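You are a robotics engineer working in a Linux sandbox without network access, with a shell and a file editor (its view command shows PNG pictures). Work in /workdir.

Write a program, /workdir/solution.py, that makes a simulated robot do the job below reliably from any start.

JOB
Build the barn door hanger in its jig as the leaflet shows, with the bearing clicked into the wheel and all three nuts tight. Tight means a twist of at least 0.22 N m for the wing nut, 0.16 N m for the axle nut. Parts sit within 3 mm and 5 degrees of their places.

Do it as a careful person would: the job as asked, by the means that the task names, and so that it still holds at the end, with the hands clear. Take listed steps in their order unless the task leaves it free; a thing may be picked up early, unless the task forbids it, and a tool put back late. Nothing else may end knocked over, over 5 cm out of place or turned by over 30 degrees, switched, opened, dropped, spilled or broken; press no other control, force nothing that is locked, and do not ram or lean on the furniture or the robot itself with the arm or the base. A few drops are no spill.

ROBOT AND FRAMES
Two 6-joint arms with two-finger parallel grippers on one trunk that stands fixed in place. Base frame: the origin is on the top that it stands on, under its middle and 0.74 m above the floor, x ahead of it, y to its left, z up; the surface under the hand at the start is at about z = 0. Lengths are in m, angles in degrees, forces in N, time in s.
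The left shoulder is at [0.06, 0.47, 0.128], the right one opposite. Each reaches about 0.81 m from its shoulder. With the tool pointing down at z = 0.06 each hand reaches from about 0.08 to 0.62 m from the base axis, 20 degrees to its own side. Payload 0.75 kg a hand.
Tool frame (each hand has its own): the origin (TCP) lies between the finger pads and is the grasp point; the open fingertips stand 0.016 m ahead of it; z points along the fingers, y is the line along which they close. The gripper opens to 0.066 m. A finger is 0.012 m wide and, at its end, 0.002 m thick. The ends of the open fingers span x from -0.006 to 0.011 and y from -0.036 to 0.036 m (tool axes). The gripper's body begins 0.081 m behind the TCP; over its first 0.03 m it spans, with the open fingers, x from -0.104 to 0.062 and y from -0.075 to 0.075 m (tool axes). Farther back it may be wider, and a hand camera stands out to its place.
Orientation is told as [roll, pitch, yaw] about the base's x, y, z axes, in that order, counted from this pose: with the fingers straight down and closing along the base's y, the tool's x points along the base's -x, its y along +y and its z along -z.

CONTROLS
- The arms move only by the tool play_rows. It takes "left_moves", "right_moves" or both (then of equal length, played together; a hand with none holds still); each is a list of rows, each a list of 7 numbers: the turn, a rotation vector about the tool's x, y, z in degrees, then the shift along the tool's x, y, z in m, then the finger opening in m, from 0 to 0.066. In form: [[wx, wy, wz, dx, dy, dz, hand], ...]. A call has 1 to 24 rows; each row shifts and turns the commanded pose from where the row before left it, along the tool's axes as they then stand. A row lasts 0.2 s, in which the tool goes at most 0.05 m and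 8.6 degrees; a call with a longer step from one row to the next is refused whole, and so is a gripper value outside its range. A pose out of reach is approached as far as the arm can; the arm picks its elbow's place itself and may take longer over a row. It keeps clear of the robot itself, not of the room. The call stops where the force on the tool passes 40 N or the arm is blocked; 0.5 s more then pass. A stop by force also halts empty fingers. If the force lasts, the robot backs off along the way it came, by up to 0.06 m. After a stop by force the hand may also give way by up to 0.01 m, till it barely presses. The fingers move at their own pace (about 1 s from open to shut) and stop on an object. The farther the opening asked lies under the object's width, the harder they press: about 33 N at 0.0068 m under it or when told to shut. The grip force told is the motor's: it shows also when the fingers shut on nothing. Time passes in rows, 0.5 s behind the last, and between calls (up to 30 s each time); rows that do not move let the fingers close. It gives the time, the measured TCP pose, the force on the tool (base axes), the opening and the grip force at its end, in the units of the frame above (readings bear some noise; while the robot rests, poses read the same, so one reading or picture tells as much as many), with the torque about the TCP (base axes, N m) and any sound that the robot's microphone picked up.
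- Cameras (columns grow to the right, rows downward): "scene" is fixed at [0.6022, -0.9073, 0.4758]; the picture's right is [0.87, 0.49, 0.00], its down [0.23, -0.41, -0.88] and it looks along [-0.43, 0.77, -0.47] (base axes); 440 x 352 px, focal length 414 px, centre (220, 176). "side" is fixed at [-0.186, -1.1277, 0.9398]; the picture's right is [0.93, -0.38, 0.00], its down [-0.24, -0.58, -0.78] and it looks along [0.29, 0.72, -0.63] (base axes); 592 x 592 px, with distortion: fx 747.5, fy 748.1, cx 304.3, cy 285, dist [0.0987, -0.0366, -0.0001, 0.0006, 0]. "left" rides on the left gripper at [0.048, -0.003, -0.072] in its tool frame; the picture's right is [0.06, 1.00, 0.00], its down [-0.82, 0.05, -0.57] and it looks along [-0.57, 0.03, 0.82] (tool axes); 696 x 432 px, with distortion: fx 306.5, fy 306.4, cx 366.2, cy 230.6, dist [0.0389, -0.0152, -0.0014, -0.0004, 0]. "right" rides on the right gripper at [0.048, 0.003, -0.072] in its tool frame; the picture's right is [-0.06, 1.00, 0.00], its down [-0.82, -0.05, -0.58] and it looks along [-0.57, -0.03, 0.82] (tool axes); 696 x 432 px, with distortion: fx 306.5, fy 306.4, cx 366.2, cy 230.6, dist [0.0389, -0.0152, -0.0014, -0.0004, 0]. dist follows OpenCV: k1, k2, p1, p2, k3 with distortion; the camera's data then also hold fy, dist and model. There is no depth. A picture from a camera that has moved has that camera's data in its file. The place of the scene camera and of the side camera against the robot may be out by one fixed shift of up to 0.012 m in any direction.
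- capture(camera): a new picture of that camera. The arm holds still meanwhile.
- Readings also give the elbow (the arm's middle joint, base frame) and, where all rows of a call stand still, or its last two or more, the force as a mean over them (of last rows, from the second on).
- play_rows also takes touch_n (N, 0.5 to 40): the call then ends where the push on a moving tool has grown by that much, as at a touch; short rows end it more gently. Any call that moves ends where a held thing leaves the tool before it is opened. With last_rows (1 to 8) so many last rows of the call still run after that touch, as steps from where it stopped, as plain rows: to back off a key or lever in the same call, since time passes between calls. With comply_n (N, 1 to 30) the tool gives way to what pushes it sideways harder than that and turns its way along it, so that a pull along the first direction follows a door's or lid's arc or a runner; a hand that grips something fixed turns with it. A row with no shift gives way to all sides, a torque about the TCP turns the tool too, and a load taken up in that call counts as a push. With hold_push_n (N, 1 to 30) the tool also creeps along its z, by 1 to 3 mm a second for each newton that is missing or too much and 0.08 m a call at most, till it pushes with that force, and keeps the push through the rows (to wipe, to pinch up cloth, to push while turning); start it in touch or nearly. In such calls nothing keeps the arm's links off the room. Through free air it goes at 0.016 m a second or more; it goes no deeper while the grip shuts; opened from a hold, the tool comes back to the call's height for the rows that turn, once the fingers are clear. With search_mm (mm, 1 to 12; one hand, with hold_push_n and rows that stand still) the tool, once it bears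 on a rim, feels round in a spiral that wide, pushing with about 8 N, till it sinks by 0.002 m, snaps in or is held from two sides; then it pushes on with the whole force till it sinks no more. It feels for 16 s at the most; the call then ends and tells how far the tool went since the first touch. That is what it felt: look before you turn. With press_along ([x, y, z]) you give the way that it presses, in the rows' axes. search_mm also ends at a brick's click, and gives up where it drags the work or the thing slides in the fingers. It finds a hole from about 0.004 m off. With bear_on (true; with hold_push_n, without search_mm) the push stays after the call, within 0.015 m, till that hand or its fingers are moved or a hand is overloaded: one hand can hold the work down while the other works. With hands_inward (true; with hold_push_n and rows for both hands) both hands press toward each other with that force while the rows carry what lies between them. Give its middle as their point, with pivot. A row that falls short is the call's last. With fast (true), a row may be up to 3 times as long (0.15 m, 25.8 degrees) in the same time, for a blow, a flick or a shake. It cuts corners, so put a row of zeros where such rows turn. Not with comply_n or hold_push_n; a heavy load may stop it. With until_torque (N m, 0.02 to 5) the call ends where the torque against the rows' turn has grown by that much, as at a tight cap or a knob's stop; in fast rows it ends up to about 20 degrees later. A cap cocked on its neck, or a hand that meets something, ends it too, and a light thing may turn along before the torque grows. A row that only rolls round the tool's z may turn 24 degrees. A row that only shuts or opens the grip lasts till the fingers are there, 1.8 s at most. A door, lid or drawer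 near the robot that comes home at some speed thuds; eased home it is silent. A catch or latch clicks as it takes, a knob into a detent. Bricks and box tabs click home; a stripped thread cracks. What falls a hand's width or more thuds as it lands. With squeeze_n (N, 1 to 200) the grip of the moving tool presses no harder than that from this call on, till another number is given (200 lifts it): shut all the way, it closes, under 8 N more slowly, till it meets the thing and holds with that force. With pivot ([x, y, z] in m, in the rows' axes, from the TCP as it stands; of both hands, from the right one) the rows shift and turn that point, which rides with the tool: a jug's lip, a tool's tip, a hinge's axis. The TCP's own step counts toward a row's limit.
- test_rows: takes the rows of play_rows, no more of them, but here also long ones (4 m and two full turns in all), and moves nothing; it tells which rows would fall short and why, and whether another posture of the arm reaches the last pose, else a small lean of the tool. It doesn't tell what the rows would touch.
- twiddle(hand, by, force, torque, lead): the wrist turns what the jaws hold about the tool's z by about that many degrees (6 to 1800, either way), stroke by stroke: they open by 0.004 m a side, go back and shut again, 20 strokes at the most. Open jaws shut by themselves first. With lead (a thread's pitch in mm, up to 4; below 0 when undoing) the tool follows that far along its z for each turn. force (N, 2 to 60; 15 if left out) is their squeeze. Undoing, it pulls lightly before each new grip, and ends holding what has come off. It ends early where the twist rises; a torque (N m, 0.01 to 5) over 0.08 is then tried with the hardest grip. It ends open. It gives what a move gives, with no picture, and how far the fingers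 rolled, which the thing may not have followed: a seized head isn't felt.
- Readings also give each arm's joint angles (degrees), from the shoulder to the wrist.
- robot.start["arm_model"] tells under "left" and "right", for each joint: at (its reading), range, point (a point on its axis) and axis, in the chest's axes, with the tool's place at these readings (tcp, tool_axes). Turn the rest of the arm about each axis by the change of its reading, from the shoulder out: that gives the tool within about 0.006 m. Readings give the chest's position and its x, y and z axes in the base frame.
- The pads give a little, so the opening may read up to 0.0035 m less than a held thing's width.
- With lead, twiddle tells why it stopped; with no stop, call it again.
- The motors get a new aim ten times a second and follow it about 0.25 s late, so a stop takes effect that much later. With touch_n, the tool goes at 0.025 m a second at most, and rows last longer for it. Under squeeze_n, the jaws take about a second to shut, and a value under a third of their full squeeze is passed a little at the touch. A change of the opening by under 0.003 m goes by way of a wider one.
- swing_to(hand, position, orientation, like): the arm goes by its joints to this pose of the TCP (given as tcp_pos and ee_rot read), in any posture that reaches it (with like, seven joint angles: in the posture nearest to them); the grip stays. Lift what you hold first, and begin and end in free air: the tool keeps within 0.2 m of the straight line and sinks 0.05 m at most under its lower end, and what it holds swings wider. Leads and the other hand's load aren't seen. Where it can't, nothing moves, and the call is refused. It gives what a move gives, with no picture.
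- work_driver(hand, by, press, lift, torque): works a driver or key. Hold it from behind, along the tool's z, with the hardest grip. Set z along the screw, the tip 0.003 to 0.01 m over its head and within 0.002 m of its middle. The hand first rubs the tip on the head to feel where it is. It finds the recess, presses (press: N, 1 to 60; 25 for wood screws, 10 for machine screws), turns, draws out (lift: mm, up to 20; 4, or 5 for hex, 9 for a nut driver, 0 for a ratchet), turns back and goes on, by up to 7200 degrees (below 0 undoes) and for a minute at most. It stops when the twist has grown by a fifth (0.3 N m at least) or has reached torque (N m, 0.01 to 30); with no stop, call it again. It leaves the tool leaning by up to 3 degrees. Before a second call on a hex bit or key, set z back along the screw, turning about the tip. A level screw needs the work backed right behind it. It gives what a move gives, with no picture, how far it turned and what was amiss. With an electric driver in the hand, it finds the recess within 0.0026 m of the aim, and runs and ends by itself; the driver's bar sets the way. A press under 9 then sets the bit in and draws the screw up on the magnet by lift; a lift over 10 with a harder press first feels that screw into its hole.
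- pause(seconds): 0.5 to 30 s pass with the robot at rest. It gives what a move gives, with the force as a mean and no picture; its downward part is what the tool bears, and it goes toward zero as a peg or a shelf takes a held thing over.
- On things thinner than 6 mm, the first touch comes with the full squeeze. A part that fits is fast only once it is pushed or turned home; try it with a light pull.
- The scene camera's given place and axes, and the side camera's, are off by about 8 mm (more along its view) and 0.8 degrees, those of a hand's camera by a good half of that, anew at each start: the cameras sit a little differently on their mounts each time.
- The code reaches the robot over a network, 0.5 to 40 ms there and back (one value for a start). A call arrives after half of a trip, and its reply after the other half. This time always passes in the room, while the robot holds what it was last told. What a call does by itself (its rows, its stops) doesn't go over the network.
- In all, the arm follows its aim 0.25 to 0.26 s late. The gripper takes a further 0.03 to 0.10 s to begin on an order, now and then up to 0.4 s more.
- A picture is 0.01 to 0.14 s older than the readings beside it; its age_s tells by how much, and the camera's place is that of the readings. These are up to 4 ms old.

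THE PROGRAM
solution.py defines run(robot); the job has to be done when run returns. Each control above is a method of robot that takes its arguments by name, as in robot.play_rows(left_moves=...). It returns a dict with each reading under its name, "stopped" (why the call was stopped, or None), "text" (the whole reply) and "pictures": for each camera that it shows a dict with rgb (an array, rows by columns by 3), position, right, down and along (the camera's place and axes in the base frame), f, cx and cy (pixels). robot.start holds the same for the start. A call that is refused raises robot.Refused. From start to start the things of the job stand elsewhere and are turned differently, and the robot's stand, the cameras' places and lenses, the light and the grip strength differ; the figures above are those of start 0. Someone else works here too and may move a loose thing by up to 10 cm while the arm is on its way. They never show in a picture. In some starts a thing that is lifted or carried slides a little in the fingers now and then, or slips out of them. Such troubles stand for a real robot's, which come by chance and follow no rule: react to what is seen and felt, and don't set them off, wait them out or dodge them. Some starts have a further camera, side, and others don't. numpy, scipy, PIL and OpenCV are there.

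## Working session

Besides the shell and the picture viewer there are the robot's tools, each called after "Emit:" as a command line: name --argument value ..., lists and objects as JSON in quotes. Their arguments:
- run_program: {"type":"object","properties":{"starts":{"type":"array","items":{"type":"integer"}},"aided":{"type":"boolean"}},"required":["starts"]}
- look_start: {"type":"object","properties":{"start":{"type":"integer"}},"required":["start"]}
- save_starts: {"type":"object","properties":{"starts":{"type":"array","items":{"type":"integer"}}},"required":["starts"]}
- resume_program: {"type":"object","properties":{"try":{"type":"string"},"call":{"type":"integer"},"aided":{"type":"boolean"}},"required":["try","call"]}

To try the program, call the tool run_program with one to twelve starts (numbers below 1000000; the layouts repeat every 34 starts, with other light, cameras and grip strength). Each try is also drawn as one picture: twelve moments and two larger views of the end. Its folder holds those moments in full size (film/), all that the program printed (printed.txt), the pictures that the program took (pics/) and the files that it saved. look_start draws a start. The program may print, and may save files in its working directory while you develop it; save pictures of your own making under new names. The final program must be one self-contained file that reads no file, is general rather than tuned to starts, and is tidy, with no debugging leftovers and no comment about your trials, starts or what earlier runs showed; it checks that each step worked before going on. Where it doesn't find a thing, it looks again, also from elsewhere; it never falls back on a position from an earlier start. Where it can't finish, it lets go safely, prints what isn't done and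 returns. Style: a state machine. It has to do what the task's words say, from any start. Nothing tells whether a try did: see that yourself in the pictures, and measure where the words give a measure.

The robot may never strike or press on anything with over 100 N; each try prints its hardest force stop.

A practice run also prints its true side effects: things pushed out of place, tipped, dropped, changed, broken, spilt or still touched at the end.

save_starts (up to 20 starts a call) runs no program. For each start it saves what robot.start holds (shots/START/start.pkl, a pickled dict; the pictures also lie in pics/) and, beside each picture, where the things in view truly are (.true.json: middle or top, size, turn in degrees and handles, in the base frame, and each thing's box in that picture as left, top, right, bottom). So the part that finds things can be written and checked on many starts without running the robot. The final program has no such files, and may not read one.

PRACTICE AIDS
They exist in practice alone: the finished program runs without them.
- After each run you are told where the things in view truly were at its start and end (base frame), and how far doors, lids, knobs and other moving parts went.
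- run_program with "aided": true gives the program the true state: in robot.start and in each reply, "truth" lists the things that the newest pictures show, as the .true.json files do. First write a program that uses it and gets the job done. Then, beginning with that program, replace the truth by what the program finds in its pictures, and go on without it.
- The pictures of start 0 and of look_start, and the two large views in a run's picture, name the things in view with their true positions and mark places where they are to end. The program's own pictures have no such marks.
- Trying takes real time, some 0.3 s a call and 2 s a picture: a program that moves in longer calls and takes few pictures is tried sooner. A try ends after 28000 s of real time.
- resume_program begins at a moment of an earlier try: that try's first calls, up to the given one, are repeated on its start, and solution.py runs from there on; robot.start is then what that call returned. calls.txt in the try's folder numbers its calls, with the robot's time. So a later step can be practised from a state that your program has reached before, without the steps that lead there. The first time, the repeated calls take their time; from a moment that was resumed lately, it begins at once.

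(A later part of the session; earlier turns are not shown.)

```bash
cd /workdir; cat src/00_head* src/10_geometry* src/20_vision* src/30_things*
```

```text
"""Builds the barn door hanger in its jig with two arms and their hand cameras.

Order of the leaflet: stile, two wing nuts, spacer, wheel, bearing, washer, axle nut.
Poses are 4 x 4 matrices, lengths are in metres and angles in radians.
"""
from collections import Counter
from dataclasses import dataclass
from enum import Enum, auto
from itertools import product

import cv2
import numpy as np
from numpy.linalg import inv, norm
from scipy.spatial.transform import Rotation

MM = 0.001
DEG = np.pi / 180
TURN = 2 * np.pi
# ---------------------------------------------------------------- geometry

def rot_y(angle):
    c, s = np.cos(angle), np.sin(angle)
    return np.array([[c, 0, s], [0, 1, 0], [-s, 0, c]])


def rot_z(angle):
    c, s = np.cos(angle), np.sin(angle)
    return np.array([[c, -s, 0], [s, c, 0], [0, 0, 1]])


def make_pose(position, rotation=None):
    pose = np.eye(4)
    pose[:3, 3] = position
    if rotation is not None:
        pose[:3, :3] = rotation
    return pose


def shift(x=0.0, y=0.0, z=0.0):
    return make_pose([x, y, z])


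def spin(angle):
    return make_pose(0, rot_z(angle))


def pitch(angle):
    return make_pose(0, rot_y(angle))


def from_step(step):
    """Pose for six numbers: a shift and a rotation vector."""
    return make_pose(step[:3], cv2.Rodrigues(np.array(step[3:], float))[0])


def to_step(pose):
    return np.r_[pose[:3, 3], Rotation.from_matrix(pose[:3, :3]).as_rotvec()]


def carry(pose, points):
    return np.asarray(points) @ pose[:3, :3].T + pose[:3, 3]


def yaw_of(pose):
    return np.arctan2(pose[1, 0], pose[0, 0])


def lean_of(pose):
    """Angle between the pose's z axis and the vertical, up or down."""
    return np.arccos(min(1.0, abs(pose[2, 2])))


def levelled(pose, z):
    """The pose stood upright at a given height."""
    return shift(*pose[:2, 3], z) @ spin(yaw_of(pose))


def wrap(angle, period=TURN):
    return (angle + period / 2) % period - period / 2


def apart(a, b):
    """Level distance between two poses."""
    return norm(a[:2, 3] - b[:2, 3])


def gap_to_box(pose, half, points):
    """Level distance of points from a rectangle round a pose; negative inside it."""
    beyond = abs(carry(inv(pose), points)[..., :2]) - half
    return norm(np.maximum(beyond, 0), axis=-1) + np.minimum(beyond.max(-1), 0)


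def gap_to_rod(start, end, points):
    along = np.subtract(end, start)
    share = np.clip((points - start) @ along / (along @ along), 0, 1)
    return norm(points - start - share[..., None] * along, axis=-1)


def lattice(*axes):
    return np.stack(np.meshgrid(*axes, indexing="ij"), -1).reshape(-1, len(axes))


def span(half, step):
    count = int(round(half / step))
    return np.arange(-count, count + 1) * step


# -------------------------------------------------------------- kinematics

FINGERS_DOWN = make_pose(0, np.diag([-1.0, 1.0, -1.0]))
UPPER_ARM = np.array([0.05955, 0.0, 0.3])
FOREARM = 0.3
HAND = 0.1997
FINGERTIP = 0.016
JOINT_LOW = np.array([-170, -100, 27, -80, 15, -168]) * DEG
JOINT_HIGH = np.array([170, 67, 172, 80, 121, 168]) * DEG


def forward(shoulder, joints):
    turn = rot_z(joints[0]) @ rot_y(joints[1])
    point = shoulder + turn @ UPPER_ARM
    turn = turn @ rot_y(joints[2])
    point = point + turn[:, 2] * FOREARM
    turn = turn @ rot_z(joints[3]) @ rot_y(joints[4]) @ rot_z(joints[5])
    return make_pose(point + turn[:, 2] * HAND, turn)


def inverse(shoulder, pose):
    """Elbow-up joint angles for a tool pose; beyond its reach the arm comes out straight."""
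    wrist = pose[:3, 3] - pose[:3, 2] * HAND - shoulder
    upper, crook = norm(UPPER_ARM), np.arctan2(UPPER_ARM[0], UPPER_ARM[2])
    bend = np.arccos(np.clip((wrist @ wrist - upper**2 - FOREARM**2) / (2 * upper * FOREARM), -1, 1))
    waist = np.arctan2(wrist[1], wrist[0])
    lift = (np.arctan2(norm(wrist[:2]), wrist[2])
            - np.arctan2(FOREARM * np.sin(bend), upper + FOREARM * np.cos(bend)))
    rest = (rot_z(waist) @ rot_y(lift + bend)).T @ pose[:3, :3]
    return np.array([waist, lift - crook, bend + crook, np.arctan2(rest[1, 2], rest[0, 2]),
                     np.arccos(np.clip(rest[2, 2], -1, 1)), np.arctan2(rest[2, 1], -rest[2, 0])])
# ------------------------------------------------------ pictures and edges

def camera_pose(picture):
    along = np.array(picture["along"]) / norm(picture["along"])
    down = np.cross(along, picture["right"])
    down /= norm(down)
    return make_pose(picture["position"], np.c_[np.cross(down, along), down, along])


class View:
    """A picture, the pose of its camera, and a mask of the pixels that nothing hides."""

    def __init__(self, picture, pose):
        self.rgb = np.asarray(picture["rgb"], np.uint8)
        self.pose = pose
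        self.arm = self.joints = self.tints = None
        self.focal = np.array([picture["f"], picture.get("fy", picture["f"])])
        self.centre = np.array([picture["cx"], picture["cy"]]) - 0.5
        self.distortion = np.array(picture.get("dist", np.zeros(5)), float)
        self.free = np.zeros(self.rgb.shape[:2], np.uint8)
        self.free[3:-3, 3:-3] = 1
        self.blurred = (None, None)

    def smooth(self, sigma=0.6):
        if self.blurred[0] != sigma:
            self.blurred = (sigma, cv2.GaussianBlur(self.rgb.astype(np.float32), (0, 0), sigma))
        return self.blurred[1]

    def project(self, points):
        """Pixels of points; those behind the camera land far outside the picture."""
        local = carry(inv(self.pose), points)
        depth = np.maximum(local[..., 2], 1e-4)
        x, y = local[..., 0] / depth, local[..., 1] / depth
        k1, k2, p1, p2 = self.distortion[:4]
        square = np.minimum(x * x + y * y, 2.5)
        gain = 1 + k1 * square + k2 * square**2
        near = square < 2.5
        bent = [x * gain + near * (2 * p1 * x * y + p2 * (square + 2 * x * x)),
                y * gain + near * (2 * p2 * x * y + p1 * (square + 2 * y * y))]
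        return np.clip(np.stack(bent, -1) * self.focal + self.centre, -9000, 9000)

    def shows(self, pixels):
        return lookup(self.free, pixels, cv2.INTER_NEAREST) > 0

    def hide(self, pixels, margin=5):
        """Takes a polygon, and a margin round it, out of the free pixels."""
        polygon = [np.int32(np.round(pixels))]
        cv2.fillPoly(self.free, polygon, 0)
        cv2.polylines(self.free, polygon, True, 0, 2 * margin + 1)

    def hide_solid(self, points):
        ahead = carry(inv(self.pose), points)[:, 2] > 0.01
        if ahead.sum() > 2:
            self.hide(cv2.convexHull(np.float32(self.project(points[ahead])))[:, 0])

    def plan(self, pose, half_x, half_y, step, image):
        """An image of this view laid onto a pose's x-y plane (rows along y), and which cells of it are in view."""
        x, y = np.meshgrid(span(half_x, step), span(half_y, step))
        pixels = self.project(carry(pose, np.stack([x, y, 0 * x], -1)))
        return lookup(image, pixels), self.shows(pixels)

    def behind(self, point, z):
        """Where the line of sight through a point meets a height."""
        ray = point - self.pose[:3, 3]
        return point + ray * (z - point[2]) / ray[2]

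    def pixel_size(self, point):
        return norm(point - self.pose[:3, 3]) / self.focal[0]


def lookup(image, pixels, mode=cv2.INTER_LINEAR):
    shape = pixels.shape[:-1]
    grid = np.float32(pixels).reshape(-1, shape[-1], 2)
    values = cv2.remap(image, grid, None, mode, borderMode=cv2.BORDER_REPLICATE)
    return values.reshape(shape + image.shape[2:])


# An outline is an array with a row for each edge point: its place, the edge's direction (clockwise
# from above), its polarity (1: brighter outside, -1: darker outside, 0: either) and its weight.

def line(start, end, count, polarity=0, weight=1.0):
    start, end = np.array(start, float), np.array(end, float)
    places = start + (np.arange(count)[:, None] + 0.8) / (count + 0.6) * (end - start)
    return np.c_[places, np.tile(np.r_[(end - start) / norm(end - start), polarity, weight], (count, 1))]


def circle(radius, z, x=0.0, count=28, polarity=0, weight=1.0):
    angle = np.arange(count) * TURN / count
    c, s, one = np.cos(angle), np.sin(angle), np.ones(count)
    return np.c_[x + radius * c, radius * s, z * one, s, -c, 0 * one, polarity * one, weight * one]


def rectangle(half_x, half_y, z, polarity=0, weight=1.0):
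    corners = [[half_x, half_y, z], [half_x, -half_y, z], [-half_x, -half_y, z], [-half_x, half_y, z]]
    return np.vstack([line(corners[i], corners[(i + 1) % 4], count, polarity, weight)
                      for i, count in enumerate((12, 40, 12, 40))])


def trace(view, outline, pose):
    """Pixels of an outline at a pose, and their outward normals in the picture."""
    pixels = view.project(carry(pose, outline[:, :3]))
    along = view.project(carry(pose, outline[:, :3] + 1e-5 * outline[:, 3:6])) - pixels
    along /= norm(along, axis=1, keepdims=True) + 1e-12
    return pixels, np.c_[along[:, 1], -along[:, 0]]


def contrast(change, polarity):
    """Strength of a change of colour across an edge; nil where it goes the wrong way."""
    return np.where(polarity == 0, np.sqrt((change**2).mean(-1)), np.maximum(change.mean(-1) * polarity, 0))


def nearest_edges(image, pixels, normals, polarity, reach):
    """Offset along each normal, and strength, of the clearest edge within reach."""
    offsets = span(reach + 1, 0.5)
    probes = pixels[:, None] + offsets[:, None] * normals[:, None]
    beside = (normals[:, ::-1] * [1, -1])[:, None]
    profile = sum(lookup(image, probes + k * beside) for k in (-1, 0, 1)) / 3
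    slope = contrast((profile[:, 4:] - profile[:, :-4]) / 2, polarity[:, None])
    offsets = offsets[2:-2]
    peak = np.clip((slope * np.exp(-0.5 * (offsets / reach)**2)).argmax(1), 1, len(offsets) - 2)
    before, top, after = (slope[np.arange(len(peak)), peak + k] for k in (-1, 0, 1))
    fine = np.clip(0.5 * (before - after) / np.minimum(before - 2 * top + after, -1e-6), -1, 1)
    return offsets[peak] + 0.5 * fine, np.where((top >= before) & (top >= after), top, 0)


def match(view, outline, pose, shifts, blur=0.8):
    """How well the outline lies on edges of the picture, for each shift in its own axes."""
    image = view.smooth(blur)
    _, normals = trace(view, outline, pose)
    scores = []
    for some in np.array_split(shifts, 1 + len(shifts) // 2000):
        pixels = view.project(carry(pose, outline[:, :3] + some[:, None]))
        change = lookup(image, pixels + 1.2 * blur * normals) - lookup(image, pixels - 1.2 * blur * normals)
        scores.append((np.sqrt(contrast(change, outline[:, 6])) * view.shows(pixels)) @ outline[:, 7])
    return np.concatenate(scores) / outline[:, 7].sum()


@dataclass
class Fit:
    outline: np.ndarray
    pose: np.ndarray
    information: np.ndarray     # of a step in the pose's own axes
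    shown: np.ndarray           # which points of the outline are in view
    found: np.ndarray           # which of them lie on an edge

    @property
    def support(self):
        return self.found.sum() / max(self.shown.sum(), 12)


def fit(view, outline, pose, leeway, reaches):
    """Draws an outline onto edges within ever fewer pixels; leeway is how far off the pose may be, by axis."""
    image = view.smooth()
    places, prior, step = outline[:, :3], 1 / np.square(leeway), np.zeros(6)
    for reach in reaches:
        pixels, normals = trace(view, outline, pose @ from_step(step))
        offsets, strength = nearest_edges(image, pixels, normals, outline[:, 6], reach)
        aims = pixels + offsets[:, None] * normals
        shown = view.shows(pixels)
        trust = outline[:, 7] * shown * (strength > 1.3) * np.minimum(strength / 15, 1)

        def miss(trial):
            return ((view.project(carry(pose @ from_step(trial), places)) - aims) * normals).sum(1)

        for _ in range(4):
            error = miss(step)
            slope = np.array([miss(step + d) - error for d in np.eye(6) * 1e-6]).T / 1e-6
            weight = trust / (1 + (4 * error / reach)**2) / 0.5**2
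            information = slope.T @ (slope * weight[:, None])
            step = step - np.linalg.solve(information + np.diag(prior), slope.T @ (weight * error) + prior * step)
    tolerance = max(0.8, 0.4 * MM / view.pixel_size(carry(pose, places.mean(0))))
    return Fit(outline, pose @ from_step(step), information, shown, (trust > 0) & (abs(miss(step)) < tolerance))


def doubt(level, height, lean, turn):
    """Doubt about a pose, given in millimetres and degrees."""
    return np.array([level * MM, level * MM, height * MM, lean * DEG, lean * DEG, turn * DEG])
# ------------------------------------------------------------------ things

@dataclass(frozen=True)
class Stud:
    x: float
    radius: float
    top: float

    def tubes(self, above=0.0):
        """Its shank and its narrower end, with heights counted from a given one."""
        radius, top = self.radius / MM, (self.top - above) / MM
        return (-1, radius, -99, top - 2.7), (-1, radius - 0.95, top - 2.7, top)


# The jig's frame lies on the bench under the strap's middle, with x toward the axle.
STUDS = (Stud(-104.3 * MM, 4 * MM, 51 * MM), Stud(-24.3 * MM, 4 * MM, 51 * MM), Stud(107.3 * MM, 5 * MM, 65 * MM))
STRAP_TOP = 17 * MM
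POCKET = (129.5 * MM, 20.65 * MM)
FRAME = (150.5 * MM, 39.87 * MM)
BOARD = (160.2 * MM, 49.85 * MM)
JIG_HALF = (185 * MM, 50 * MM)
RIDGE_TOP = 13 * MM
BLOCK_HALF = (20 * MM, 30 * MM)
JIG_EDGES = np.vstack([rectangle(*POCKET, 16.7 * MM, 1),
                       rectangle(*FRAME, 16.7 * MM, -1, 0.3),
                       rectangle(*BOARD, 12 * MM, -1, 0.7)])
STILE_HOLES = (-20 * MM, 60 * MM)
STILE_HALF = (115 * MM, 26.9 * MM)
WING_CORNERS = ((7.8, 2.2), (13, 3.9), (19.2, 10.5), (19.2, 16.5), (17, 19.7), (11.3, 19.7), (6.7, 10))
WINGS = np.array([[(side * x, 1.5, z) for x, z in WING_CORNERS] for side in (1, -1)]) * MM
WING_TIPS = 13.5 * MM       # their height over the wing nut's underside


def rims(*circles):
    """Outline of circles round the z axis, each given as radius and height in millimetres."""
    return np.vstack([circle(r * MM, z * MM, count=int(24 + 1.5 * r)) for r, z in circles])


def unhidden(outline, eye, tubes):
    """The points of an outline that an eye sees past tubes (inner and outer radius, bottom, top, in millimetres)."""
    places = outline[:, :3]
    rays = (eye - places) / (eye[2] - places[:, 2:])
    probes = places[:, None] / MM + rays[:, None] * np.arange(0.25, 50, 0.5)[:, None]
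    radius, z = norm(probes[..., :2], axis=-1), probes[..., 2]
    hidden = np.zeros(len(outline), bool)
    for inner, outer, bottom, top in tubes:
        hidden |= ((inner < radius) & (radius < outer) & (bottom < z) & (z < top)).any(1)
    return outline[~hidden]


def wing_edges():
    return np.vstack([line([end * 12.5 * MM, side * 1.5 * MM, 19.3 * MM],
                           [end * 18 * MM, side * 1.5 * MM, 19.3 * MM], 6, weight=0.5)
                      for end in (-1, 1) for side in (-1, 1)])


@dataclass(frozen=True, eq=False)
class Kind:
    """A sort of part. Its frame lies in the middle of its underside."""
    name: str
    radius: float
    height: float
    width: float
    tip: float              # height of the fingertips when they hold it
    ahead: float            # where its middle lies along the tool's x when it is held
    edges: np.ndarray
    tubes: tuple = ()

    @property
    def half(self):
        """Half the length and width of what it covers."""
        return STILE_HALF if self is STILE else (self.radius, self.width / 2)

    @property
    def face(self):
        """Height of the face round its hole."""
        return self.edges[0, 2]

    def girth(self, hold):
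        """Its width between the fingers when it has this pose in the tool's frame."""
        return 2 * self.radius if self is WING_NUT and abs(hold[1, 0]) > 0.7 else self.width

    def balls(self, pose):
        """Centres and radii of balls that enclose the part."""
        length, width = self.half
        centres = lattice(span(length - width, width), [0], [self.height / 2])
        return np.c_[carry(pose, centres), np.full(len(centres), 1.3 * width)]

    def outline(self, view, pose, others=()):
        """The edges that a picture shows of the part at a pose, with other tubes on the same axis."""
        return unhidden(self.edges, carry(inv(pose), view.pose[:3, 3]), self.tubes + others)

    def solid(self):
        """Points whose hull encloses the part."""
        if self is STILE:
            return lattice(span(STILE_HALF[0], 11.5 * MM), [-STILE_HALF[1], STILE_HALF[1]], [0, self.height])
        body = rims(*[(outer, z) for _, outer, *ends in self.tubes for z in ends])[:, :3]
        wings = lattice([-self.radius, self.radius], [-2 * MM, 2 * MM], [self.height / 2, self.height])
        return np.vstack([body, wings])


STILE = Kind("door stile", 118 * MM, 19 * MM, 54 * MM, 4 * MM, 3 * MM,
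             np.vstack([rectangle(*STILE_HALF, 19 * MM, weight=0.5)]
                       + [circle(4.85 * MM, 19 * MM, x, polarity=1) for x in STILE_HOLES]))
WING_NUT = Kind("wing nut", 19.5 * MM, 20 * MM, 15.5 * MM, 3 * MM, 1 * MM,
                np.vstack([rims((4.25, 10), (7.1, 10), (4.25, 0), (7.9, 0)), wing_edges()]), ((4.25, 7.1, 0, 10),))
SPACER = Kind("spacer", 9 * MM, 10 * MM, 18 * MM, 3 * MM, 3 * MM,
              rims((5.4, 10), (9.3, 10), (5.4, 0), (9.3, 0)), ((5.4, 9.3, 0, 10),))
WHEEL = Kind("roller wheel", 30 * MM, 16 * MM, 60 * MM, 2 * MM, 3 * MM,
             rims((15.6, 16), (29.6, 16), (29.6, 0), (5.7, 9), (5.7, 0)), ((5.7, 29.6, 0, 9), (15.6, 29.6, 9, 16)))
BEARING = Kind("ball bearing", 15 * MM, 9 * MM, 30 * MM, 4 * MM, 3 * MM,
               rims((5.65, 9), (7.25, 9), (13, 9), (15, 9), (5.65, 0), (15, 0)), ((5.65, 15, 0, 9),))
WASHER = Kind("washer", 11 * MM, 3 * MM, 22 * MM, -1.5 * MM, 3 * MM,
              rims((5.7, 3), (11, 3), (5.7, 0), (11, 0)), ((5.7, 11, 0, 3),))
AXLE_NUT = Kind("axle nut", 14.7 * MM, 14 * MM, 29.5 * MM, 3 * MM, 1 * MM,
                rims((5.55, 14), (14.5, 14), (5.55, 0), (14.8, 0)), ((5.55, 14.5, 0, 14),))


@dataclass(eq=False)
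class Part:
    """A part that lies loose."""
    kind: Kind
    pose: np.ndarray


@dataclass(frozen=True, eq=False)
class Step:
    """One part of the leaflet's order, and its place in the jig."""
    name: str
    kind: Kind
    studs: tuple
    x: float
    seat: float             # height of its underside in the end
    let_go: float           # height at which the fingers let go of it
    lead: float = 0.0       # of a nut's thread
    twist: float = 0.0      # N m with which a nut is tightened

    @property
    def top(self):
        return STUDS[self.studs[0]].top


STEPS = (Step("door stile", STILE, (0, 1), STUDS[0].x - STILE_HOLES[0], 17 * MM, 19 * MM),
         Step("outer wing nut", WING_NUT, (0,), STUDS[0].x, 36 * MM, 36 * MM, 1.25 * MM, 0.5),
         Step("inner wing nut", WING_NUT, (1,), STUDS[1].x, 36 * MM, 36 * MM, 1.25 * MM, 0.5),
         Step("spacer", SPACER, (2,), STUDS[2].x, 17 * MM, 20 * MM),
         Step("roller wheel", WHEEL, (2,), STUDS[2].x, 27 * MM, 30 * MM),
         Step("ball bearing", BEARING, (2,), STUDS[2].x, 36 * MM, 41.5 * MM),
         Step("washer", WASHER, (2,), STUDS[2].x, 45 * MM, 49.5 * MM),
         Step("axle nut", AXLE_NUT, (2,), STUDS[2].x, 48.5 * MM, 48.5 * MM, 1.5 * MM, 0.22))
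FEWEST_TURNS = 4.5          # a nut that stops sooner cannot be on its seat


def stud_outline(view, jig, stud, foot=STRAP_TOP):
    """A stud's top, foot and flanks as a picture shows them."""
    eye = carry(inv(jig @ shift(stud.x)), view.pose[:3, 3])
    (_, radius, _, shoulder), (_, end, _, top) = stud.tubes()
    far_rim = rims((radius, shoulder))
    far_rim = far_rim[far_rim[:, :2] @ eye[:2] < 0]
    circles = np.vstack([rims((end, top)), circle(stud.radius, foot, weight=0.3), far_rim])
    parts = [unhidden(circles, eye, stud.tubes())]
    for side in (-1, 1):
        angle = np.arctan2(eye[1], eye[0]) + side * np.arccos(min(stud.radius / norm(eye[:2]), 1))
        flank = stud.radius * np.array([np.cos(angle), np.sin(angle)])
        parts.append(line([*flank, shoulder * MM], [*flank, foot], 6))
    return np.vstack(parts) + stud.x * np.eye(8)[0]


def jig_outline(view, jig):
    return np.vstack([JIG_EDGES] + [stud_outline(view, jig, stud) for stud in STUDS])


def align_jig(view, jig, search=50 * MM, turn=6 * DEG, step=2 * MM):
    """Score and rough pose of the empty jig in a picture: a dark strap in a pale frame."""
    x, y = np.meshgrid(span(BOARD[0], step), span(BOARD[1], step))
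    pocket = np.float32((abs(x) < POCKET[0]) & (abs(y) < POCKET[1]))
    best = (-np.inf, jig)
    for angle in span(turn, step / POCKET[0]):
        turned = jig @ spin(angle)
        tint, shown = view.plan(turned @ shift(z=STRAP_TOP), BOARD[0] + search, BOARD[1] + search, step, tints(view))
        shade = np.clip(tint[..., 0], -0.6, 0.3)
        score = (cv2.matchTemplate(np.float32((-shade - 0.2) * shown), pocket, cv2.TM_CCORR)
                 + cv2.matchTemplate(np.float32((shade - 0.1) * shown), 1 - pocket, cv2.TM_CCORR))
        row, column = np.array(np.unravel_index(score.argmax(), score.shape)) - np.array(score.shape) // 2
        best = max(best, (score.max(), turned @ shift(column * step, row * step)), key=lambda pair: pair[0])
    return best[0] / pocket.size, best[1]


def fit_jig(view, jig):
    """Exact pose of the jig in a picture, from one that is right to a few millimetres."""
    pocket = fit(view, JIG_EDGES[:104], jig, doubt(6, 8, 2.5, 1.5), (14, 11, 8, 6))
    outline = jig_outline(view, pocket.pose)
    sides = fit(view, outline, pocket.pose, doubt(6, 8, 3, 2), (7, 5, 3))
    shifts = lattice(span(15 * MM, 0.5 * MM), [0], [0])
    along = shifts[match(view, outline[abs(outline[:, 3]) < 0.9], sides.pose, shifts, 1.5).argmax()]
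    return fit(view, outline, sides.pose @ make_pose(along), doubt(6, 8, 3, 2), (5, 3, 2, 2))


def finger_corners(opening, side):
    """Corners of a finger's silhouette in the tool's frame: inner edge, tip, outer edge."""
    corners = np.array([[-21.35, 5.5, -39.3], [-1.35, -0.05, 15.7], [8.58, -0.05, 15.7],
                        [8.58, 1.77, 15.7], [14.58, 15.0, -14.3]]) * MM
    return (corners + [0, opening / 2, 0]) * [1, side, 1]


def fit_mount(picture, mount, opening):
    """Where a hand's camera truly sits in the tool's frame, from how it sees the fingers."""
    edges = []
    for side in (1, -1):
        corners = finger_corners(opening, side)
        for a, b, count in ((1, 0, 22), (2, 1, 6), (4, 3, 18)):
            edges.append(line(*corners[[b, a][::side]], count, polarity=1))
    outline, view = np.vstack(edges), View(picture, mount)
    shifts = lattice(span(12 * MM, 1.2 * MM), span(12 * MM, 1.2 * MM), span(20 * MM, 2 * MM)) @ mount[:3, :3].T
    start = make_pose(shifts[match(view, outline, np.eye(4), shifts, blur=3).argmax()])
    return inv(fit(view, outline, start, doubt(10, 10, 0.4, 0.4), (10, 6, 3, 2)).pose) @ mount


def hide_fingers(view, tool, opening):
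    for side in (1, -1):
        pixels = view.project(carry(tool, finger_corners(opening, side)))
        low = pixels[1] + 3 * (pixels[0] - pixels[1])
        view.hide(np.vstack([low, pixels[1:], pixels[4] + [side * 60, 8], pixels[4] + [side * 500, -10],
                             low + [side * 500, 0]]))


def wing_turn(view, pose, within=90 * DEG):
    """A wing nut's pose, turned so that its x runs along the wings."""
    return max((pose @ spin(angle) for angle in span(within, 2 * DEG)),
               key=lambda turned: match(view, wing_edges(), turned, np.zeros((1, 3)))[0])


def refine(view, kind, pose, search=6 * MM):
    """Exact pose of a part that lies level near the given pose."""
    size = view.pixel_size(pose[:3, 3])
    for reach, step in ((search, max(size, search / 14)), (3 * size, size / 2)):
        shifts = lattice(span(reach, step), span(reach, step), [0])
        turns = [pose @ spin(a) for a in (span(4 * DEG, 0.5 * DEG) if kind is STILE else [0])]
        outline = kind.outline(view, pose)
        scores = np.array([match(view, outline, turned, shifts, max(0.8, 0.7 * step / size)) for turned in turns])
        turn, best = np.unravel_index(scores.argmax(), scores.shape)
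        pose = turns[turn] @ make_pose(shifts[best])
        if kind is WING_NUT:
            pose = wing_turn(view, pose)
    return fit(view, kind.outline(view, pose), pose, doubt(3, 1, 0.1, 3 if kind in (STILE, WING_NUT) else 0.01), (2, 2))


def fit_stile(view, pose, search):
    """Exact pose of the stile in a close picture. Its sides tell its height and lean; the search runs along them."""
    sides = fit(view, STILE.edges[abs(STILE.edges[:, 1]) == STILE_HALF[1]], pose, doubt(4, 6, 3, 4), (18, 12, 7, 4))
    shifts = lattice(span(search, 0.3 * MM), [0], [0])
    along = shifts[match(view, STILE.edges, sides.pose, shifts, 1.2).argmax()]
    return fit(view, STILE.edges, sides.pose @ make_pose(along), doubt(3, 3, 1.5, 2), (4, 3, 2))


def fit_toppled(view, point):
    """The best fit of a wing nut near a point that lies on both wing tips, or on its hub and one tip."""
    outline = np.vstack([line(a, b, 4) for wing in WINGS for a, b in zip(wing, np.roll(wing, 1, 0))])
    shifts, best = lattice(span(7 * MM, 1 * MM), span(7 * MM, 1 * MM), [0]), (-1, None)
    for (tilt, roll, z), yaw in product(((123, 0, 5), (88, 19, 7.7), (88, -19, 7.7)), np.arange(0, TURN, 8 * DEG)):
        pose = shift(*point[:2], z * MM) @ spin(yaw) @ pitch(tilt * DEG) @ spin((90 + roll) * DEG) @ shift(z=-WING_TIPS)
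        scores = match(view, outline, pose, shifts @ pose[:3, :3], max(0.8, 0.7 * MM / view.pixel_size(point)))
        best = max(best, (scores.max(), make_pose(shifts[scores.argmax()]) @ pose), key=lambda pair: pair[0])
    return fit(view, outline, best[1], doubt(1.5, 1.5, 3, 3), (3, 2))


def refine_held(view, kind, tool, hold):
    """Exact pose of a part between the fingers, where it may have slid."""
    pose = tool @ hold
    if kind is STILE:
        return fit_stile(view, pose, 15 * MM)
    slides = lattice(span(5 * MM, 0.25 * MM), span(0.9 * MM, 0.3 * MM), span(6 * MM, 0.5 * MM))
    scores = match(view, kind.outline(view, pose), pose, slides @ hold[:3, :3]) * (1 - (slides[:, 2] / (15 * MM))**2)
    pose = tool @ make_pose(slides[scores.argmax()]) @ hold
    if kind is WING_NUT:
        pose = wing_turn(view, pose, 30 * DEG)
    return fit(view, kind.outline(view, pose), pose, doubt(3, 0.1, 0.01, 5 if kind is WING_NUT else 0.01), (2, 2))
```

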